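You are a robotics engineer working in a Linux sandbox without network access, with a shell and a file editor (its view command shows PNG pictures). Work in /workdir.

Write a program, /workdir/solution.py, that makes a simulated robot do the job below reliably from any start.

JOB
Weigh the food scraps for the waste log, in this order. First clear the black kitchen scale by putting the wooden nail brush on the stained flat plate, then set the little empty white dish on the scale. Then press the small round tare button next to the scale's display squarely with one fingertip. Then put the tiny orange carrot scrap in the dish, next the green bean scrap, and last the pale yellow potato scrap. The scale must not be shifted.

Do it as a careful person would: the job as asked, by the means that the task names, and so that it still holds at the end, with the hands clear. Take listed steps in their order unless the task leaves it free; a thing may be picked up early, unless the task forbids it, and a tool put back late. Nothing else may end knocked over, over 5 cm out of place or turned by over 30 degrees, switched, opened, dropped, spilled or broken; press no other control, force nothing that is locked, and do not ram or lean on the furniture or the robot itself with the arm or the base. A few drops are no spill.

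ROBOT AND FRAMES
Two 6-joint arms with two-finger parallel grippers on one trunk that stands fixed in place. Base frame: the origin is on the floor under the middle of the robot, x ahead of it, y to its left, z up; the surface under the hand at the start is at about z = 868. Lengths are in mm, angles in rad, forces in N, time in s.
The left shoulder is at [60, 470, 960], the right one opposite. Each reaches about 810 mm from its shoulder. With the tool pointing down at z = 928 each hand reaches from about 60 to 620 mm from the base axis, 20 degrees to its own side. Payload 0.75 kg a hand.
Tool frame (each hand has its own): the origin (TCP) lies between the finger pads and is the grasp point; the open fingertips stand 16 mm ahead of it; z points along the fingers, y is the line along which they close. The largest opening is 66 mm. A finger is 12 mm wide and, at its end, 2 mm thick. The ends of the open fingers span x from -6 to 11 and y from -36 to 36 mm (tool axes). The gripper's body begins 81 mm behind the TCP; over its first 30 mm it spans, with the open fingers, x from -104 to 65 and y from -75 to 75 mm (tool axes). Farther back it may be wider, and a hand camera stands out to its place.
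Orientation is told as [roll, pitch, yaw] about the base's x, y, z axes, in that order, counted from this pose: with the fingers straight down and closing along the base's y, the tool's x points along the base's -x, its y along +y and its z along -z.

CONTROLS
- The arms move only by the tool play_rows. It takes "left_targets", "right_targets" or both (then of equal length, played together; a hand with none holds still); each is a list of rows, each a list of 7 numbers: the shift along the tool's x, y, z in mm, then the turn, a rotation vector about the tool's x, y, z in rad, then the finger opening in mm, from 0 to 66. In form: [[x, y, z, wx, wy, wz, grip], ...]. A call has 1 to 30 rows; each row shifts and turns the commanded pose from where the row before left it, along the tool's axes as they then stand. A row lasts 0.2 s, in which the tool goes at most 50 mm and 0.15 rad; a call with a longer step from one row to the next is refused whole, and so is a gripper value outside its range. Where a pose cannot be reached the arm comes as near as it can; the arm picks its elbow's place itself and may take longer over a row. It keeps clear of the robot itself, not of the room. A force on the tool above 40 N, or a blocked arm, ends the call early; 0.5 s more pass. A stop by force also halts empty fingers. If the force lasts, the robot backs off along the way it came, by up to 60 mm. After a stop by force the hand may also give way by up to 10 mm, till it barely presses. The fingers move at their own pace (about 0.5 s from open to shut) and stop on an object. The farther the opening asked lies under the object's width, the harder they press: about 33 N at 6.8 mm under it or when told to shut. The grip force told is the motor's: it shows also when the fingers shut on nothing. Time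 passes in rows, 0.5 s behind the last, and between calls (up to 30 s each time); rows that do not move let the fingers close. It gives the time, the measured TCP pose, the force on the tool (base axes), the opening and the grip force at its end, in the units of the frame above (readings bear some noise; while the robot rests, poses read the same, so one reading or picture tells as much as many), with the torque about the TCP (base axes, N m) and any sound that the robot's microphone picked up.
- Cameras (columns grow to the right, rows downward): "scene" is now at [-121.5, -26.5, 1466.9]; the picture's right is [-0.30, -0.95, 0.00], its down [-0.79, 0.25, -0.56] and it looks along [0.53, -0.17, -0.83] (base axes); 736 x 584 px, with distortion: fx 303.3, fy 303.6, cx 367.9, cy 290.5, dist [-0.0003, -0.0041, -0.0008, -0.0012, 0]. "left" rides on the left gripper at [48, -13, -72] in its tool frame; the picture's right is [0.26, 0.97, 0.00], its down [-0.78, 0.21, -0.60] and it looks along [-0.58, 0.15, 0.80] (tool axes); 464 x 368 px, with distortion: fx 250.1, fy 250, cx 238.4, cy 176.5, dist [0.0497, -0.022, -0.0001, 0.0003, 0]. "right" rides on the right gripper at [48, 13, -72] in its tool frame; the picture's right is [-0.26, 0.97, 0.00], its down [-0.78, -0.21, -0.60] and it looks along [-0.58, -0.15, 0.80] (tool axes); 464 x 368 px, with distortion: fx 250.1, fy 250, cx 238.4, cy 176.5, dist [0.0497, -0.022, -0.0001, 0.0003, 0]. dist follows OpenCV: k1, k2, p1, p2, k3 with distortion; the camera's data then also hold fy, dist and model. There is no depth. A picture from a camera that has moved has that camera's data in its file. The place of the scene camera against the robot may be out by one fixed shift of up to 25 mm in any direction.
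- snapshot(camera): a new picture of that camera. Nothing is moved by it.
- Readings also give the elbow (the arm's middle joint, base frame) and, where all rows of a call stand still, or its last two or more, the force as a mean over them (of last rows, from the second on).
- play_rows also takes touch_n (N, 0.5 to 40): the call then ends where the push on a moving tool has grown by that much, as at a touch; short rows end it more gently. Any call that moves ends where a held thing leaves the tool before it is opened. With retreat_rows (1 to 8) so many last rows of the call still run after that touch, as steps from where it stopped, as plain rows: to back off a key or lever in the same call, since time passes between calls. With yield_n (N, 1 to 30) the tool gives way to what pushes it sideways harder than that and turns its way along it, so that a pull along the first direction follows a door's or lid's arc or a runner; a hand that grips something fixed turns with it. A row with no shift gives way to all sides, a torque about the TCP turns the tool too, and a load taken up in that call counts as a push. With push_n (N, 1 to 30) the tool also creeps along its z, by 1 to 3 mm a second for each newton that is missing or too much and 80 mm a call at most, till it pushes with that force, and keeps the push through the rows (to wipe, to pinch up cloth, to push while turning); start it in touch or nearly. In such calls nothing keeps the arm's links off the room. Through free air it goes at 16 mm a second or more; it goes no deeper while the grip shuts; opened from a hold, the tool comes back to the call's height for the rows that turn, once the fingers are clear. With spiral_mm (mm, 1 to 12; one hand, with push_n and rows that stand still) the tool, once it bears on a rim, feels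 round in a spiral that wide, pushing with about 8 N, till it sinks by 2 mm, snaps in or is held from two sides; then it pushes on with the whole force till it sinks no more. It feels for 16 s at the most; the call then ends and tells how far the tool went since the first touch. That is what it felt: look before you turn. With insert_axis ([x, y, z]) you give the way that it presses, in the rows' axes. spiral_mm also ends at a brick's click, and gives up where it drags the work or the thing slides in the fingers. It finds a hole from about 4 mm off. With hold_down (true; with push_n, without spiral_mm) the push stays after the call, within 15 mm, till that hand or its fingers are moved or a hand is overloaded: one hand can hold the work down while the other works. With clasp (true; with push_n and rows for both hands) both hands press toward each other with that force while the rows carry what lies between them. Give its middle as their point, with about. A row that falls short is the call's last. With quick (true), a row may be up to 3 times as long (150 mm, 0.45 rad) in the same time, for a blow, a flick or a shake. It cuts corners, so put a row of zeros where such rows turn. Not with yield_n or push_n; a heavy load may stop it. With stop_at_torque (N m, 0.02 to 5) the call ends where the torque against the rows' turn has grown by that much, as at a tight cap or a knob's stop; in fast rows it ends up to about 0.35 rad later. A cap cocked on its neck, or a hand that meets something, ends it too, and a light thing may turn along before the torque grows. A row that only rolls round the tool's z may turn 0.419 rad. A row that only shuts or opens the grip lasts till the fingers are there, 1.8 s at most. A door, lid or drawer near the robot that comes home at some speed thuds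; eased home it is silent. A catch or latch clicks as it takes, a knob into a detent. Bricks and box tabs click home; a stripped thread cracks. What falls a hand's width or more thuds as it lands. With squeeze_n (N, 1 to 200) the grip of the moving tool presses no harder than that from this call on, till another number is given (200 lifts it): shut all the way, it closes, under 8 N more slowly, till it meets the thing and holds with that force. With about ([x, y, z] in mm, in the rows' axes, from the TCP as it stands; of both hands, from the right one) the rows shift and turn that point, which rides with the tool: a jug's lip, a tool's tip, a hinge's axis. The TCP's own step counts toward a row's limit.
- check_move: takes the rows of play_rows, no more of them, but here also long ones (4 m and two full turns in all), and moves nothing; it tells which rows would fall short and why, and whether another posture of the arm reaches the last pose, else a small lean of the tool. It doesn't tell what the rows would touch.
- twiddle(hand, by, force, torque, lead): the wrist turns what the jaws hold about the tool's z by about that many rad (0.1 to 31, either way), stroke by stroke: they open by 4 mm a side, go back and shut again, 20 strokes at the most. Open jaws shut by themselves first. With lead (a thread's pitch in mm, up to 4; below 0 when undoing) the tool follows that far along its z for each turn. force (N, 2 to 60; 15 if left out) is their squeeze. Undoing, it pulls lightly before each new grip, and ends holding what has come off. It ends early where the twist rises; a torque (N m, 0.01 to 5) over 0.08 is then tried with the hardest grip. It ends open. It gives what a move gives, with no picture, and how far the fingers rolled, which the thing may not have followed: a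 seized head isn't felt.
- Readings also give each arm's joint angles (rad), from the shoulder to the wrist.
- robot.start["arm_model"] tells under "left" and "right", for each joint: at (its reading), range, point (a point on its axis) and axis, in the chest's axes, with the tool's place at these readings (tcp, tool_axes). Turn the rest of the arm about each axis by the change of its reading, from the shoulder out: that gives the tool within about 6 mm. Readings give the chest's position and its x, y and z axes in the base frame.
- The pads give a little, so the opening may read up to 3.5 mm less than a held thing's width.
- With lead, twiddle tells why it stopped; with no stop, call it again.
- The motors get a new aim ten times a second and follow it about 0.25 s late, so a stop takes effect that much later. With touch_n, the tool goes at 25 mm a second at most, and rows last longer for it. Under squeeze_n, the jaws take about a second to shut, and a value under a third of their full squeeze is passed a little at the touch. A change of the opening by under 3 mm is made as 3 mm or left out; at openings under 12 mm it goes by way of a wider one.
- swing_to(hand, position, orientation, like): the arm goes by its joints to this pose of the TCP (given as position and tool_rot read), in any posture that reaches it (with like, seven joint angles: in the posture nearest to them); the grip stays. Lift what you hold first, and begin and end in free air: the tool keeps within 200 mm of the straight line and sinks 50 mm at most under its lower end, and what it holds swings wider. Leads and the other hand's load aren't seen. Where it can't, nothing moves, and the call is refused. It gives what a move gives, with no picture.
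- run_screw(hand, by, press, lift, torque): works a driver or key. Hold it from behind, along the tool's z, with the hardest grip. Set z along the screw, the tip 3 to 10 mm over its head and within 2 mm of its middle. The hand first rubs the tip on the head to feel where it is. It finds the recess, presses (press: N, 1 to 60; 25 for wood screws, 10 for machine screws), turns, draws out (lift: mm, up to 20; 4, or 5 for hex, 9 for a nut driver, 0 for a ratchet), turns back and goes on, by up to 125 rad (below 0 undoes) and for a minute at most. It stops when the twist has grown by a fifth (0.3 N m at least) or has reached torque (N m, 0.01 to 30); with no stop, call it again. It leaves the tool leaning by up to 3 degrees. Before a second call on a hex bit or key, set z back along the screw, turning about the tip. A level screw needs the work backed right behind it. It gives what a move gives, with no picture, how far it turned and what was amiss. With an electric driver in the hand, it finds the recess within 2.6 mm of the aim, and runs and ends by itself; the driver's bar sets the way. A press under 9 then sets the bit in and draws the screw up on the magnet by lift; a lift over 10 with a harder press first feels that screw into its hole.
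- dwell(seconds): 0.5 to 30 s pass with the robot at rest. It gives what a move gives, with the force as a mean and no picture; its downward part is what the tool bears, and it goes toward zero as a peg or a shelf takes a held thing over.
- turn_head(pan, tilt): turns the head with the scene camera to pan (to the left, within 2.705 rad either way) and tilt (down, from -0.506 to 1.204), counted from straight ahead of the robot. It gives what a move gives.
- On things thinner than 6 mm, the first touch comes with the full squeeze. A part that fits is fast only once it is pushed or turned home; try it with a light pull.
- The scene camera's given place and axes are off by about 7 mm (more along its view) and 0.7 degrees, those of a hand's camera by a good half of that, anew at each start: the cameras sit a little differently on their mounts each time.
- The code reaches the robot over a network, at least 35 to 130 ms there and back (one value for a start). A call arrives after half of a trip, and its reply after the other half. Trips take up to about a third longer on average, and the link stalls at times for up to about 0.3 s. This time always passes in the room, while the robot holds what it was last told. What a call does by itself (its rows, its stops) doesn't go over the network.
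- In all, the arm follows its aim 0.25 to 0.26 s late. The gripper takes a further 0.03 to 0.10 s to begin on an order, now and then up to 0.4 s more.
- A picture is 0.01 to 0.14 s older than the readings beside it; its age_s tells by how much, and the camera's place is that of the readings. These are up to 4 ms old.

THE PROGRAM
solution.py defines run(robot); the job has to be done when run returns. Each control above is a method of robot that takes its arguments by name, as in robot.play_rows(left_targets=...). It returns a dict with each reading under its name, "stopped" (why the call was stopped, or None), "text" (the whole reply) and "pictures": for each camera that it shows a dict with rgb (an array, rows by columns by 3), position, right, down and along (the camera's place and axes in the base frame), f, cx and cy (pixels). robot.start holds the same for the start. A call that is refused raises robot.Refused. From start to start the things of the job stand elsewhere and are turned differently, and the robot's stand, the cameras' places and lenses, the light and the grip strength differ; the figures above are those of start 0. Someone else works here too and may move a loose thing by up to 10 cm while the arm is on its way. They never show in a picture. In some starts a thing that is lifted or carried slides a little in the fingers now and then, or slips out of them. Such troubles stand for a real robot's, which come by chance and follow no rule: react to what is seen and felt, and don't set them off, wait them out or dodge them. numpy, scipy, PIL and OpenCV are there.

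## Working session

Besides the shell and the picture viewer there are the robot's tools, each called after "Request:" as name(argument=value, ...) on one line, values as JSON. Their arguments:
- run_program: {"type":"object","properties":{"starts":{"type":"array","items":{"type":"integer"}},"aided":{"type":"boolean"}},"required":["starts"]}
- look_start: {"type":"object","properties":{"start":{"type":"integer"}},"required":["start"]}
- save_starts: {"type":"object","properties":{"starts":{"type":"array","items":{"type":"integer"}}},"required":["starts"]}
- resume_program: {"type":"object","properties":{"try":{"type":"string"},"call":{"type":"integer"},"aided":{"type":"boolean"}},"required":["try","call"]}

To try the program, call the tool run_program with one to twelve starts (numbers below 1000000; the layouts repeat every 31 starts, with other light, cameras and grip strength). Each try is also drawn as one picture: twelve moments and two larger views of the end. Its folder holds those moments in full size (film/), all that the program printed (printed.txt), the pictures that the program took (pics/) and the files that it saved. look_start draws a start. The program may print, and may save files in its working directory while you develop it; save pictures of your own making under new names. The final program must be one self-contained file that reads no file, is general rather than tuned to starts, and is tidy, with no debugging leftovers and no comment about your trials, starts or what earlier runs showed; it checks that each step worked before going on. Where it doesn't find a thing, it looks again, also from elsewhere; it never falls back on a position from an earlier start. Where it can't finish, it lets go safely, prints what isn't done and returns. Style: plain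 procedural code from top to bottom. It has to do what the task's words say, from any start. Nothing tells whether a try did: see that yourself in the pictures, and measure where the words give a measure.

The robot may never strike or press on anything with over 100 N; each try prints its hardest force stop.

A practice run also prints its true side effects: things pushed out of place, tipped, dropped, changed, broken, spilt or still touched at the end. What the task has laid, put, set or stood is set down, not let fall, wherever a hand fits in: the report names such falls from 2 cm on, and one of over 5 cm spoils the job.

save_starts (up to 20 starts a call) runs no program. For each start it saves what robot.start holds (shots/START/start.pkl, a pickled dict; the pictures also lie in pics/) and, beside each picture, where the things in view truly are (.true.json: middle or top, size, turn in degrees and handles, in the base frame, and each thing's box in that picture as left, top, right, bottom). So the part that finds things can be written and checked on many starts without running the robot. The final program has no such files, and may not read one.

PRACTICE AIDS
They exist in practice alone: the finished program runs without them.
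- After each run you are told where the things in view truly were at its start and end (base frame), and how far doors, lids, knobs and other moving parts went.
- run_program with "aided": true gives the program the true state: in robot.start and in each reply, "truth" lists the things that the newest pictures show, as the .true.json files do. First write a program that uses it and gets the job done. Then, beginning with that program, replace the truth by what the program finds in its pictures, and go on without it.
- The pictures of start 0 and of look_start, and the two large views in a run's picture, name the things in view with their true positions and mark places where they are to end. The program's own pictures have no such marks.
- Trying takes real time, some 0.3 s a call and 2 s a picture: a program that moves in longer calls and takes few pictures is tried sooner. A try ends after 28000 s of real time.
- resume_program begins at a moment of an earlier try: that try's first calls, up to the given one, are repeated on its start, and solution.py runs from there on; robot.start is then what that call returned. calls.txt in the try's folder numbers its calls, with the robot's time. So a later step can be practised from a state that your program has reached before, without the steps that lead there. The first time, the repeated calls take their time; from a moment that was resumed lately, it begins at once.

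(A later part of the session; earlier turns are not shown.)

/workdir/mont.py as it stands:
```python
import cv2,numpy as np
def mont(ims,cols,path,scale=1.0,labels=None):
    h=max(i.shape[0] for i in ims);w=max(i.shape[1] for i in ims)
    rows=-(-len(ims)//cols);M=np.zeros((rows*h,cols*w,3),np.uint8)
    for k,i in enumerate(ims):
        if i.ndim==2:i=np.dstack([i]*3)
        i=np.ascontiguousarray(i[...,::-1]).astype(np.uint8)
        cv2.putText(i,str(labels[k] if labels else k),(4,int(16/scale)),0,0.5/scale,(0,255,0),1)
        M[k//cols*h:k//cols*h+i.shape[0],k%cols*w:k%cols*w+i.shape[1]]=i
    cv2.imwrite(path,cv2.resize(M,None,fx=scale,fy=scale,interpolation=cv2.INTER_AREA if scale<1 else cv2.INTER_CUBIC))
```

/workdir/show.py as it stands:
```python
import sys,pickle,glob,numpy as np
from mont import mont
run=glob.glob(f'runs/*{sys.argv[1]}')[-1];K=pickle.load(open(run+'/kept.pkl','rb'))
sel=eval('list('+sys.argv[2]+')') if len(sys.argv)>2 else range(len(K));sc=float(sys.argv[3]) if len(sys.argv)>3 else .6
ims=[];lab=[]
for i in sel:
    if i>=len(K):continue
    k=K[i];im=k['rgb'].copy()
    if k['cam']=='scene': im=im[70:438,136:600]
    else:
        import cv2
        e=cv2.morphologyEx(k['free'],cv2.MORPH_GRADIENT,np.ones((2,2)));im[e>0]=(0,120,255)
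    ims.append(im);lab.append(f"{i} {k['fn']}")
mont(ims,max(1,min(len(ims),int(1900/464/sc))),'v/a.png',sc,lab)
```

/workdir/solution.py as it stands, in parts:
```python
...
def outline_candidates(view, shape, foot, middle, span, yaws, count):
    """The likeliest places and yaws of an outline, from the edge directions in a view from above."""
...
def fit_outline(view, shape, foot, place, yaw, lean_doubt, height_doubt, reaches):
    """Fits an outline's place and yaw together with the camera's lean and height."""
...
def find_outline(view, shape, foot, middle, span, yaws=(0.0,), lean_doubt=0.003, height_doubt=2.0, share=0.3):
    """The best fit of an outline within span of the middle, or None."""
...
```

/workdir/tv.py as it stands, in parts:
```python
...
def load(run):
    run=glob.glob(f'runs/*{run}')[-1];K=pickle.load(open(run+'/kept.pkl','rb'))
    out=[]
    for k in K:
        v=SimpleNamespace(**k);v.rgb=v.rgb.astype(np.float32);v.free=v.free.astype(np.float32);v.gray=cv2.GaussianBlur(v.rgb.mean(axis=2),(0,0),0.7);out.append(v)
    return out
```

```bash
cd /workdir && python3 brief.py 027_start32 027_start48 027_start54 | cut -c1-2000; grep -E "^0" runs/027_start40/log.txt | head -24 | cut -c1-220; grep " pic " runs/027_start40/log.txt | head -12 | cut -d' ' -f2,5,7 | tr '\n' ';'; python3 show.py 027_start40 "range(1,9)" 0.75
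```

```text
027_start32 BP right [104.4 40. ] | bg 35.00 | #25 SLIP z943.4 | DP left | carried t6 | set t0 | #93 heard: click | text 28.00 | SP r sl0./10. room 39.61 | zf -2.82 | off [ 0.2 -1.2] [ 0.1 -1.4] | pinch 0.00 | SP r sl0./10. room 40.15 | zf 0.09 | off [ 1.9 -1.8] [ 1.9 -1.9] | pinch 0.50 | SP r sl0./10. room 41.09 | zf -0.28 | off [ 1.2 -1.3] [ 0.8 -1.4] | pinch 0.00 | SP r sl0./10. room 40.72 | zf -0.00 | off [ 0.1 -0.8] [-0.2 -1.1] | #221 SLIP z891.7 | pinch 0.00 | SP r sl0./10. room 40.95 | zf 0.07 | off [ 2.3 -0.5] [ 2.3 -0.5] | zf 0.17 | off [-0.2 0. ] [-0.5 0.2] | pinch 1.10 | SP r sl0./10. room 39.60 | zf 0.16 | off [ 2.3 -0.4] [ 2. -0.6] | zf -0.54 | off [ 0.1 -2.5] [-0.2 -2.5] | pinch 0.00 | SP r sl0./10. room 40.74 | zf 0.32 | off [3.1 0. ] [ 2.8 -0.2] | zf 0.08 | off [-0.1 -2.8] [-0.5 -3.1] | pinch 6.10 | #368 SLIP z912.5 | SP r sl0./10. room 42.85 | zf -0.07 | off [1.7 0.4] [1.3 0.3] | pinch 0.00 | SP r sl0./10. room 42.85 | zf -0.13 | off [ 2. -0.5] [ 1.7 -0.7] | pinch 0.00 | SP r sl0./10. room 42.85 | zf 0.20 | off [ 3. -1.] [ 3. -0.8] | zf -0.10 | off [-1.5 -0.5] [-1.7 -0.8] | pinch 0.20 | SP r sl0./10. room 42.85 | zf -0.07 | off [1.3 0. ] [0.9 0.1] | #509 SLIP z891.8 | pinch 0.00 | SP r sl0./10. room 42.85 | zf 0.06 | off [2.1 0.1] [1.8 0. ] | pinch 0.70

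027_start48 BP left [-90.6 40. ] | bg 35.00 | #25 SLIP z936.7 | BP left [-83.2 40. ] | bg 35.00 | DP left | carried t6 | set t0 | #126 heard: click | text 28.50 | SP r sl0./20. room 34.45 | zf -4.05 | off [-1.1 0.6] [-0.9 0.5] | pinch 9.40 | SP r sl0./20. room 12.82 | zf -0.27 | off [-0.3 -0.2] [-0.8 -0.4] | pinch 9.10 | #208 SLIP z944.3 | SP r sl0./20. room 23.07 | zf 0.67 | off [0.9 1.6] [0.6 0.8] | pinch 9.10 | SP r sl0./20. room 3.59 | zf 0.10 | off [ 0.4 -0.1] [ 0.5 -0.3] | pinch 15.70 | #293 SLIP z949.4

027_start54 BP right [94.5 30. ] | bg 35.20 | DP left | carried t7 | set t0 | #104 heard: click | text 28.00 | SP r sl0./0. room 10.99 | zf -1.44 | off [-0.2 1.7] [-0.5 2. ] | pinch 10.10 | SP r sl0./0. room 39.00 | zf -0.17 | off [-0.3 0.1] [-0.7 0.7] | pinch 9.20 | #187 dish under None | SP r sl0./0. room 39.00 | zf -0.02 | off [2.2 2.1] [1.9 2.7] | pinch 9.40 | #237 dish under None | SP r sl0./0. room 39.00 | zf 0.10 | off [1.4 2. ] [1. 2.6] | pinch 9.40 | #287 dish under None | SP r sl0./0. room 39.00 | zf -0.20 | off [2. 1.9] [1.7 2.5] | pinch 9.20 | SP r sl0./0. room 39.00 | zf 0.32 | off [ 2.2 -2.2] [ 2.2 -1.7] | pinch 9.70

0 #4 10s scale [332.4  48.8] -4.00 5.26 0.89 
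0 #6 15s mount left 0.97 [-2.1  2.9  3.4] [-0.6 -0.1 -0.2] 
0 #8 18s adopt left q 0.96 share 0.79 lean [ 1.4 -3.6 -2.4] shift [-28.3 -26.9   1.8] vs truth [-10.7 -10.7   1.8] dyaw -1.61 
0 #11 28s mount right 1.00 [-3.   1.9 -0. ] [-0.4 -0.1 -0.2] 
0 #13 31s adopt right q 0.95 share 0.85 lean [ 1.3 -3.2  0.6] shift [-23.7  -5.5   3.5] vs truth [-6.2 10.7  3.5] dyaw -4.56 
0 #16 37s plate e[ 6.5 -1.8] brush e[12.4  2. ] apart 226.43 
0 #16 37s brush plan left [-93.9  40. ] 8 17.58 
0 #18 45s brush seen (e[-15.9 -10. ] 83.38 891.47 0.97) 
0 #22 54s plate e[ 6.4 -1.9] brush e[12.3  1.9] apart 226.44 
0 #22 54s brush plan left [-94.3  40. ] 8 17.61 
0 #24 62s brush seen (e[-15.9 -10.3] 83.39 891.41 0.96) 
0 #28 71s plate e[ 6.3 -2. ] brush e[12.5  2. ] apart 226.05 
0 #28 71s brush plan left [-94.3  40. ] 8 17.64 
0 #30 79s brush seen (e[-15.8 -10.1] 83.34 891.58 0.96) 
0 #34 88s plate e[ 6.6 -2. ] brush e[12.4  2. ] apart 226.45 
0 #34 88s brush plan left [-94.  40.] 8 17.40 
0 #36 96s brush seen (e[-15.9  -9.7] 83.31 891.66 0.97) 
0 #40 105s plate e[ 7.  -1.9] brush e[12.4  2. ] apart 226.96 
0 #40 105s brush plan left [-94.4  40. ] 8 17.08 
0 #42 113s brush seen (e[-15.8  -9.5] 83.37 891.83 0.97) 
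0 #46 122s plate e[ 5.5 -1.9] brush e[12.5  2. ] apart 225.26 
0 #46 122s brush plan left [-94.2  40. ] 8 18.32 
0 #48 130s brush seen (e[-15.7  -9.5] 83.33 891.80 0.96) 
0 #52 139s plate e[ 7.2 -1.9] brush e[12.5  2. ] apart 227.04 
#4 0 map_scale;#8 1 register;#13 2 register;#15 3 search;#16 4 search;#18 5 take_brush;#21 6 search;#22 7 search;#24 8 take_brush;#27 9 search;#28 10 search;#30 11 take_brush;
```

View /workdir/v/a.png

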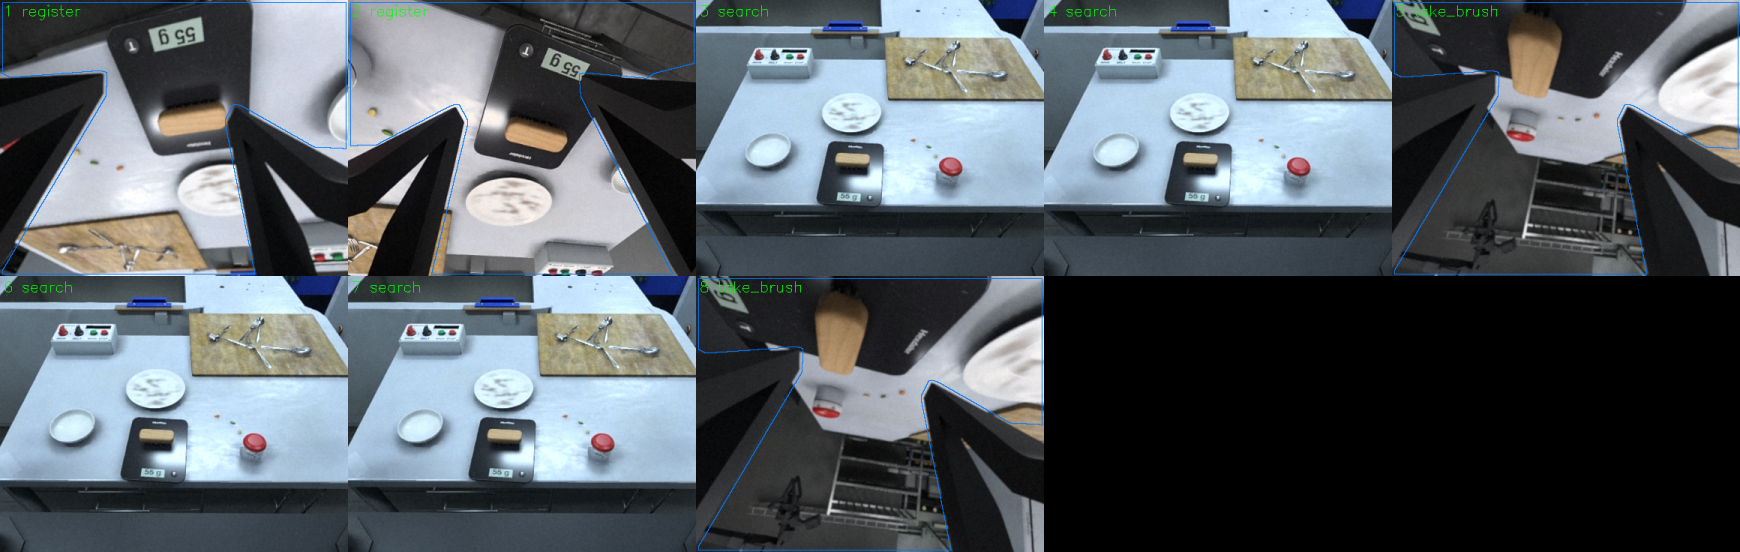

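```bash
cd /workdir && grep -E "^0" runs/027_start32/log.txt | awk -F'#' '{split($2,a," "); if (a[1]>=100 && a[1]<=225) print}' | cut -c1-200 | grep -v " dish e"; grep -E "^2" runs/027_start32/log.txt | awk -F'#' '{split($2,a," "); if (a[1]>=140 && a[1]<=160) print}' | cut -c1-150; grep " pic " runs/027_start32/log.txt | grep take_scrap | cut -d' ' -f2,5 | tr '\n' ';'
```

```text
0 #103 160s text 28.00 
0 #108 168s scraps carrot e[9.9 4.1] 0.32 -136.63 
0 #110 176s nearby [('carrot', 'e[ 5.1 -1.9]', 65), ('potato', 'e[ 4.6 -2.7]', 58)] 
0 #110 176s scrap plan right [65.4 65.4  0.  10. ] reach 16.97 28.93 room 39.61 5.92 
0 #113 181s scrap seen 20 (e[ 6.7 -1.6] (16.67 11.07) 26.00 0.68) 
0 #115 183s scrap seen 0 (e[ 7.  -1.6] (16.13 11.22) 25.58 0.68) 
0 #126 193s touch right at 886.9 in 892.00 870.00 steps [ 0.5  0.8  1.7  0.5  1.9  0.1 -0.   0.1] trail 15.85 push 13.30 7.40 
0 #126 193s z fix -2.82 0.85 
0 #128 194s off [ 0.2 -1.2] [ 0.1 -1.4] (15.02 10.81) 
0 #129 196s pinch 0.00 
0 #136 207s scraps carrot e[9.8 3.6] 0.29 64.68 
0 #139 216s nearby [('carrot', 'e[ 4.  -2.5]', 59), ('potato', 'e[ 5.1 -2.1]', 58)] 
0 #139 216s scrap plan right [59.3 59.3  0.  10. ] reach 15.76 27.99 room 40.15 5.92 
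0 #142 221s scrap seen 20 (e[ 5.2 -2.5] (16.63 10.61) 25.93 0.67) 
0 #144 223s scrap seen 0 (e[ 5.4 -3. ] (16.43 10.53) 25.60 0.67) 
0 #156 234s touch right at 883.9 in 892.00 870.00 steps [ 2.7  1.7  1.   0.3  2.3 -0.   0.1 -0. ] trail 14.88 push 12.80 5.70 
0 #156 234s z fix 0.09 -1.97 
0 #158 234s off [ 1.9 -1.8] [ 1.9 -1.9] (15.82 10.25) 
0 #159 237s pinch 0.50 
0 #166 248s scraps carrot e[9.  3.9] 0.30 -145.94 
0 #169 256s nearby [('carrot', 'e[ 3.8 -2. ]', 58), ('potato', 'e[ 4.8 -2.2]', 58)] 
0 #169 256s scrap plan right [57.9 57.9  0.  10. ] reach 13.79 28.00 room 41.09 5.92 
0 #172 260s scrap seen 20 (e[ 5.4 -2.2] (16.49 10.62) 25.91 0.67) 
0 #174 263s scrap seen 0 (e[ 5.7 -2.3] (16.47 10.59) 25.59 0.67) 
0 #187 274s touch right at 884.3 in 892.00 870.00 steps [ 1.5  1.8  1.2  1.4  1.2  0.2 -0.  -0. ] trail 16.56 push 16.70 6.50 
0 #187 274s z fix -0.28 -1.87 
0 #189 275s off [ 1.2 -1.3] [ 0.8 -1.4] (15.93 10.20) 
0 #190 278s pinch 0.00 
0 #197 288s scraps carrot e[9.  3.9] 0.30 -145.92 
0 #200 296s nearby [('carrot', 'e[ 4.3 -2.1]', 60), ('potato', 'e[ 5.  -2.1]', 58)] 
0 #200 296s scrap plan right [59.7 59.7  0.  10. ] reach 13.45 27.88 room 40.72 5.92 
0 #203 301s scrap seen 20 (e[ 5.6 -2.2] (16.63 10.63) 25.97 0.67) 
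0 #205 304s scrap seen 0 (e[ 5.6 -2.3] (16.55 10.65) 25.59 0.67) 
0 #218 315s touch right at 884.0 in 892.00 870.00 steps [ 1.5  0.8  1.   2.   1.6  0.1 -0.   0.1] trail 15.02 push 12.50 5.70 
0 #218 315s z fix -0.00 -2.16 
0 #220 316s off [ 0.1 -0.8] [-0.2 -1.1] (15.80 10.34) 
0 #221 319s play right 3 [ 521.  -170.5  891.7] [0. 0. 0.] [5.3, 3.8, 3.1] 0.00 stopped in row 3 (right hand): the held thing left the tool; the commanded pose is now the measured one 
0 #221 319s pinch 0.00 
2 #140 217s play right 3 [ 507.6 -174.3  992.5] [ 0.5 -0.1  5.3] [1.0, -0.2, 3.1] 28.00  
2 #141 221s play right 13 [ 514.7 -170.1  954. ] [0.8 0.9 9.3] [-10.1, -6.0, 0.3] 28.00  
2 #143 223s play right 8 [ 514.7 -171.3  909.8] [ 2.6  2.7 11.7] [2.3, 1.2, 6.6] 28.00  
2 #145 225s play right 6 [ 513.4 -173.   887.5] [ 1.9  2.4 11.4] [1.0, 0.5, 5.3] 28.00  
2 #146 226s play right 1 [ 513.4 -173.   886. ] [ 1.5  2.6 10.2] [-4.7, -3.5, 3.8] 28.00  
2 #147 226s play right 1 [ 513.4 -173.   884.5] [ 2.4  3.  11.4] [2.4, 1.7, 6.3] 28.00  
2 #148 227s play right 1 [ 513.4 -173.   883. ] [ 2.3  3.2 11. ] [2.9, 2.8, 5.8] 28.00  
2 #149 228s play right 1 [ 513.4 -173.   881.5] [2.1 2.8 9.8] [-7.6, -4.3, 3.2] 28.00  
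2 #150 229s play right 1 [ 513.4 -173.   880. ] [2.4 2.9 9.6] [5.1, 3.3, 5.5] 28.00  
2 #151 230s play right 1 [ 513.4 -173.   878.5] [ 2.2  2.7 10.1] [-5.9, -3.6, 2.9] 28.00  
2 #152 230s play right 1 [ 513.4 -173.   877. ] [ 2.8  3.1 11.3] [-1.6, -0.2, 5.3] 28.00  
2 #153 231s play right 1 [ 513.4 -173.   875.5] [ 2.4  3.1 10.5] [-3.2, -1.7, 5.7] 28.00  
2 #154 232s play right 1 [ 513.4 -173.   874. ] [ 2.5  3.2 12. ] [-4.3, -2.8, 6.7] 28.00  
2 #155 233s play right 1 [ 513.4 -173.   872.5] [ 2.6  3.2 13.4] [-3.0, -2.0, 8.6] 28.10  
2 #156 234s play right 1 [ 513.4 -173.   871. ] [ 2.7  3.2 14.9] [1.3, 0.9, 12.8] 28.20  
2 #157 234s play right 1 [ 513.4 -173.   884.9] [0.8 1.8 3. ] [-17.3, -10.4, -2.1] 28.00  
2 #159 237s play right 3 [ 513.4 -173.   884.9] [1.9 2.2 6.6] [-5.4, -2.8, 3.6] 0.50  
#128 32;#130 33;#158 39;#160 40;#189 46;#191 47;#220 53;#222 54;#248 60;#268 63;#270 64;#298 70;#316 73;#318 74;#346 80;#365 83;#367 84;#398 91;#400 92;#427 98;#429 99;#457 105;#476 108;#478 109;#508 115;#510 116;#537 122;#539 123;
```

```bash
cd /workdir && cat > /tmp/s3.py <<'EOF'
import glob,pickle,numpy as np
for d in sorted(glob.glob('runs/025*')+glob.glob('runs/027*')):
    R=pickle.load(open(d+'/rec.pkl','rb'));o=[]
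    for i,r in enumerate(R):
        if r['fn'][0]=='ease_off' and r['fn'][1]=='straddle_scrap' and i+1<len(R) and R[i+1]['fn'][0]=='set_jaws':
            j=i-1
            while j>0 and R[j]['fn'][0]=='feel_down' and R[j-1]['pose'][0][2]-R[j]['pose'][0][2]<1.0: j-=1
            tr=lambda r:r['pose'][0][2]-r['aim'][0][2]
            z=R[i-1]['pose'][0][2]
            rad=np.linalg.norm(r['pose'][0][:2]-[60,470 if r['hand']=='left' else -470])
            o.append('r%.0f f%.0f t%.0f +%.1f +%.1f w%.0f'%(rad,tr(R[j]),tr(R[i-1]),r['pose'][0][2]-z,R[i+1]['pose'][0][2]-z,R[i+1]['width']))
    print(d[5:],' | '.join(o[:5]))
EOF
python3 /tmp/s3.py
```

```text
025_start31 r279 f5 t7 +0.1 +0.2 w10 | r372 f5 t8 +0.1 +-0.1 w9 | r349 f5 t7 +0.2 +0.1 w10
025_start33 r368 f5 t8 +0.1 +0.2 w10 | r290 f5 t8 +0.1 +0.1 w9 | r450 f7 t9 +0.2 +0.2 w10
025_start36 r449 f7 t11 +0.3 +0.5 w10
025_start37 r486 f9 t13 +0.3 +0.7 w9 | r468 f8 t10 +0.2 +0.1 w9 | r416 f8 t12 +0.8 +1.3 w9 | r421 f7 t12 +0.6 +0.6 w10
025_start38 r365 f5 t8 +0.3 +0.3 w10 | r446 f6 t8 +0.3 +0.3 w9 | r443 f2 t7 +0.1 +0.1 w10
025_start39 r571 f6 t10 +0.4 +1.2 w16 | r461 f8 t12 +0.1 +0.3 w9 | r435 f7 t10 +0.1 +0.2 w10
025_start42 r350 f7 t9 +0.4 +0.4 w16 | r360 f7 t11 +0.1 +0.0 w10 | r432 f6 t9 +0.3 +0.4 w10
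025_start43 r488 f9 t13 +0.1 +-0.1 w10 | r465 f5 t7 +-0.1 +0.9 w2 | r468 f6 t11 +0.0 +0.0 w8 | r567 f7 t10 +0.1 +0.3 w9
025_start45 r404 f9 t13 +0.0 +0.5 w10 | r443 f8 t12 +0.1 +0.7 w10 | r405 f2 t8 +-0.1 +0.1 w16
025_start47 r474 f7 t11 +0.2 +0.4 w10 | r556 f5 t9 +0.1 +-0.1 w8 | r409 f6 t9 +0.2 +0.2 w10
025_start49 r497 f6 t10 +0.1 +0.0 w10 | r493 f6 t9 +0.2 +0.1 w9 | r438 f9 t12 +0.5 +0.5 w10 | r475 f8 t12 +0.7 +0.7 w10
025_start51 r415 f9 t10 +0.3 +0.6 w9 | r449 f8 t12 +0.1 +0.6 w0 | r455 f7 t11 +0.1 +0.3 w10 | r437 f5 t9 +0.1 +0.3 w10
027_start32 r545 f12 t16 +0.7 +5.8 w0 | r544 f10 t15 +2.0 +5.6 w0 | r547 f12 t17 +0.3 +5.6 w0 | r548 f11 t15 +2.5 +5.5 w0 | r549 f11 t12 +0.8 +5.5 w1
027_start34 r451 f8 t11 +0.3 +0.5 w9 | r451 f9 t13 +0.4 +0.6 w9 | r388 f6 t9 +0.1 +0.1 w16
027_start35 r442 f7 t10 +0.2 +1.4 w10 | r506 f5 t9 +0.3 +0.1 w10 | r402 f5 t9 +0.2 +0.1 w16
027_start40 
027_start41 r501 f7 t10 +0.1 +0.9 w10 | r385 f8 t9 +0.2 +0.2 w9 | r357 f5 t8 +0.0 +0.7 w16
027_start44 r531 f6 t9 +0.1 +0.0 w10 | r458 f4 t7 +0.1 +0.2 w8 | r462 f6 t10 +0.1 +0.1 w10
027_start46 r269 f6 t8 +0.2 +0.1 w10 | r353 f6 t9 +0.0 +0.0 w9 | r380 f5 t9 +0.3 +0.5 w10
027_start48 r502 f3 t7 +0.1 +0.1 w9 | r415 f4 t8 +0.1 +0.3 w9 | r437 f7 t10 +0.2 +0.6 w9 | r554 f7 t12 +0.1 +0.1 w16
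027_start50 r348 f5 t8 +0.1 +0.5 w10 | r414 f6 t8 +0.1 +0.1 w9 | r424 f4 t7 +0.2 +0.0 w10
027_start52 r304 f6 t9 +0.1 +0.2 w10 | r379 f4 t9 +0.1 +0.3 w10 | r438 f7 t11 +0.1 +0.4 w9
027_start53 r354 f6 t9 +0.2 +0.1 w10 | r414 f6 t10 +0.5 +0.5 w9 | r402 f6 t10 +0.2 +0.3 w10
027_start54 r347 f6 t10 +0.2 +0.4 w10 | r395 f6 t9 +0.0 +0.1 w9 | r388 f7 t10 +0.2 +0.3 w9 | r381 f6 t10 +0.1 +0.1 w9 | r375 f7 t10 +0.1 +0.2 w9
```

```bash
cd /workdir && grep -E " pic .*(dish_below|put_scrap)|dish under|scrap plan" runs/027_start54/log.txt | cut -c1-150; python3 show.py 027_start54 "[int(l.split()[4]) for l in open(run+'/log.txt') if ' pic ' in l and ('dish_below' in l or 'scene put_scrap' in l)][:8]" 0.9
```

```text
0 #120 175s scrap plan right [-54.1 125.9   0.    0. ] reach 186.71 68.50 room 10.99 4.02 
1 #142 205s pic 33 right dish_below 
0 #142 205s dish under ([-9.7  2.2] 0.27 888.24) 
1 #152 214s pic 34 right put_scrap 
0 #163 235s scrap plan right [-26.6 153.4   0.    0. ] reach 143.66 69.02 room 39.00 4.49 
1 #186 263s pic 44 right dish_below 
1 #187 263s pic 45 scene put_scrap 
0 #187 263s dish under None 
0 #214 306s scrap plan right [-25.5 154.5   0.    0. ] reach 146.96 69.06 room 39.00 4.50 
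1 #236 333s pic 54 right dish_below 
1 #237 333s pic 55 scene put_scrap 
0 #237 333s dish under None 
0 #263 376s scrap plan right [-29. 151.   0.   0.] reach 154.28 68.88 room 39.00 4.48 
1 #286 403s pic 64 right dish_below 
1 #287 403s pic 65 scene put_scrap 
0 #287 403s dish under None 
0 #313 445s scrap plan right [-28.2 151.8   0.    0. ] reach 159.31 68.89 room 39.00 4.48 
1 #335 472s pic 74 right dish_below 
0 #335 472s dish under ([-9.6  2.3] 0.16 887.38) 
1 #347 483s pic 75 right put_scrap 
0 #358 503s scrap plan right [57.8 57.8  0.   0. ] reach 148.32 91.49 room 39.00 11.00 
1 #381 532s pic 85 right dish_below 
0 #381 532s dish under ([-9.2  2.6] 0.29 888.14) 
1 #391 542s pic 86 right put_scrap 
```

View /workdir/v/a.png

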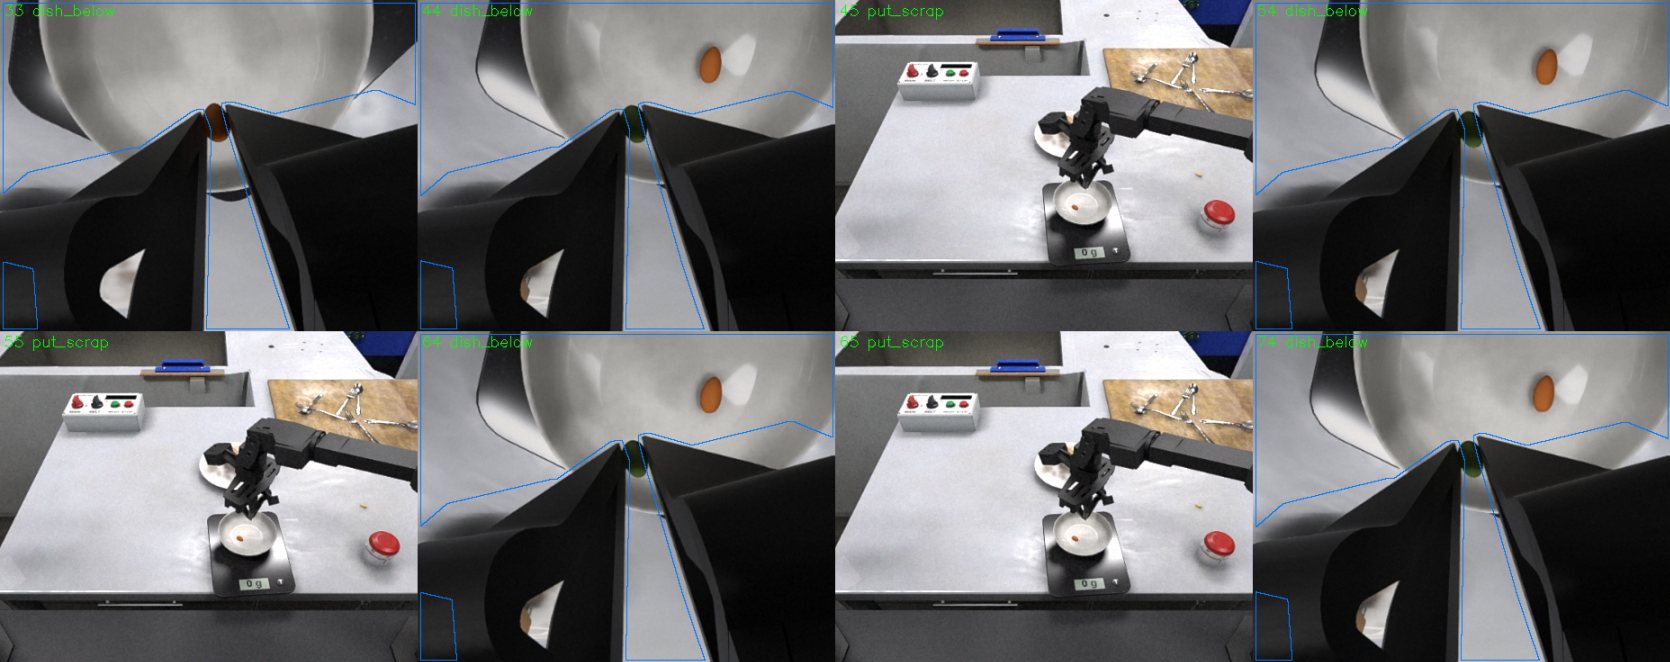

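```bash
cd /workdir && cat > /tmp/c.py <<'EOF'
import pickle,sys,glob,numpy as np,cv2
from types import SimpleNamespace as NS
sys.path.insert(0,'/workdir')
import solution as S
S.log=lambda *a,**k:None
np.set_printoptions(precision=1,suppress=True,linewidth=200)
def view(k):
    v=NS(**{a:k[a] for a in ('position','axes','pivot','focal','centre','dist')});v.rgb=k['rgb'].astype(np.float32);v.free=k['free'].astype(np.float32);v.gray=cv2.GaussianBlur(v.rgb.mean(axis=2),(0,0),.7);return v
def load(r): return pickle.load(open(glob.glob('/workdir/runs/'+r)[0]+'/kept.pkl','rb'))
def true(k,n): return np.array(k['truth'][n]['centre'][:2])-k['offset'][:2]
EOF
cat > /tmp/t3.py <<'EOF'
from c import *
K=load('027_start54')
for i in (45,55,65):
    k=K[i];v=view(k);p=true(k,'tablet dish')
    print([ (c[0]-p) for c in S.outline_candidates(v,S.DISH,868.,S.WORK_MIDDLE,S.WORK_SPAN,(0.,),4)])
    for foot,mid,span in ((868.,S.WORK_MIDDLE,S.WORK_SPAN),(886.,p,30)):
        f=S.find_outline(v,S.DISH,foot,mid,span,lean_doubt=.004,share=.1);print(i,f and (f.place-p,round(f.share,2),round(f.quality,2)))
    f=S.fit_outline(v,S.DISH,886.,p,0.,.004,2.,(3,2,2));print(f.place-p,f.share,f.quality)
K=load('027_start40');k=K[0];v=view(k)
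print(k['truth']['kitchen scale']['centre'],k['offset'])
for pl,yaw in S.outline_candidates(v,S.SCALE,868.,S.WORK_MIDDLE,S.WORK_SPAN,np.radians(np.arange(-60,61,3)),6):
    f=S.fit_outline(v,S.SCALE,868.,pl,yaw,.003,20.,(3,2,2));print(pl,f.place,f.shift,round(f.share,2))
for dx in (-8,-4,0,4,8,12):
    f=S.fit_outline(v,S.SCALE,868.,np.array([332.4+dx,48.8]),np.radians(-4),.003,20.,(3,2,2));print(dx,f.place,f.shift,round(f.share,2),np.degrees(f.lean))
EOF
PYTHONPATH=/tmp:$PYTHONPATH python3 /tmp/t3.py; for d in runs/025_* runs/027_*; do grep -m1 " plate e" $d/log.txt | cut -d' ' -f4- | tr '\n' ' '; grep -m1 "brush seen (" $d/log.txt | cut -d' ' -f6-| cut -c1-16; done
```

```text
[array([15.2, -2.3]), array([  7.2, -16.3]), array([-22.8,  15.7]), array([425.2, 339.7])]
45 None
45 (array([0.4, 2.1]), np.float64(0.62), np.float64(0.62))
[0.4 2.1] 0.6333333333333333 0.6333333333333333
[array([15.2, -2.3]), array([  9.2, -16.3]), array([-22.8,  17.7]), array([ -0.8, -14.3])]
55 None
55 (array([0.8, 2. ]), np.float64(0.6), np.float64(0.6))
[0.8 2. ] 0.6 0.6
[array([15.2, -2.3]), array([  9.2, -16.3]), array([ -0.8, -14.3]), array([-22.8,  15.7])]
65 None
65 (array([1.1, 2. ]), np.float64(0.61), np.float64(0.61))
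[1.2 2.1] 0.6111111111111112 0.6111111111111112
[350.0, 65.0, 877.0] [0. 0. 0.]
[338.  48.] [332.5  48.7] [0.  0.  5.3] 0.88
[348.  48.] [339.6  48.5] [0.  0.  5.5] 0.81
[328.  48.] [332.4  48.8] [0.  0.  5.3] 0.89
[376.  46.] [375.4  45.7] [0.  0.  3.2] 0.5
[318.  50.] [317.9  50. ] [0.  0.  4.3] 0.52
[366.  46.] [362.9  47. ] [0.  0.  3.9] 0.48
-8 [326.9  49.5] [0. 0. 4.] 0.52 [0. 0. 0.]
-4 [332.5  48.7] [0.  0.  5.2] 0.88 [0.  0.4 0. ]
0 [332.5  48.7] [0.  0.  5.2] 0.88 [0.  0.4 0. ]
4 [332.5  48.7] [0.  0.  5.2] 0.88 [0.  0.4 0. ]
8 [332.5  48.7] [0.  0.  5.4] 0.88 [0.  0.4 0. ]
12 [332.9  48.6] [0.  0.  5.4] 0.87 [0.  0.4 0. ]
plate e[-4.3 -0.6] brush e[ 6.6 -2.4] apart 287.28  (e[ 5.3 -0.8] 95
plate e[ 4.3 -0.4] brush e[6.  1.2] apart 264.85  (e[ 2.3 -1.8] 81
plate e[ 7.8 -3.7] brush e[5.8 2.2] apart 257.19  (e[-4.3 -2. ] 97
plate e[3.8 3. ] brush e[5.6 3.4] apart 267.35  (e[-12.7  -5.4] 
plate e[5.7 1. ] brush e[ 8.1 -2.1] apart 252.12  (e[-0.7 -4.4] 86
plate e[ 6.8 -2. ] brush e[13.6  1.3] apart 227.58  (e[-8.3 -1.8] 86
plate e[8.  1.2] brush e[14.4  1.9] apart 280.24  (e[ 0.3 -7.8] 89
plate e[2.2 1.6] brush e[5.4 1.9] apart 250.11  (e[2.5 1.8] 91.3
plate e[ 5.9 -0.6] brush e[7.4 2.7] apart 212.88  (e[ 1.4 -1.4] 94
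plate e[4.6 3.8] brush e[4.6 1.6] apart 229.79  (e[-7.6 -3.2] 89
plate e[1.5 6.8] brush e[5.3 1.7] apart 221.14  (e[-3.8 -2.5] 84
plate e[-3.7  3.9] brush e[4.7 2.7] apart 285.46  (e[ 4.8 -8.6] 83
plate e[2.4 3.3] brush e[9.9 2.5] apart 221.90  (e[13.4 -1.1] 10
plate e[-2.5  2.2] brush e[4.6 2.1] apart 292.35  (e[-5.9 -3.4] 89
plate e[8. 4.] brush e[7.5 1.7] apart 272.00  (e[-12.4  -1.7] 
plate e[ 6.5 -1.8] brush e[12.4  2. ] apart 226.43  (e[-15.9 -10. ] 
plate e[-2.  -1.2] brush e[4.7 3.3] apart 250.58  (e[4.  1.7] 89.8
plate e[4.  1.8] brush e[8.7 3.7] apart 222.22  (e[12.9  2. ] 10
plate e[-1.2 -0.2] brush e[ 5.5 -0.1] apart 225.28  (e[1.7 3.9] 75.2
plate e[ 2.3 -1. ] brush e[4.8 2.5] apart 286.96  (e[-1.1  0.3] 89
plate e[0.7 1.5] brush e[4.8 1.5] apart 281.70  (e[-11.5  -0.4] 
plate e[3.  2.5] brush e[2.6 2.1] apart 296.45  (e[ 0.9 -2.5] 90
plate e[ 4.9 -5.5] brush e[5.8 0.4] apart 221.18  (e[10.8 -1.2] 82
plate e[0.4 1.4] brush e[10.6 -2. ] apart 258.45  (e[-7.6  9. ] 94
```

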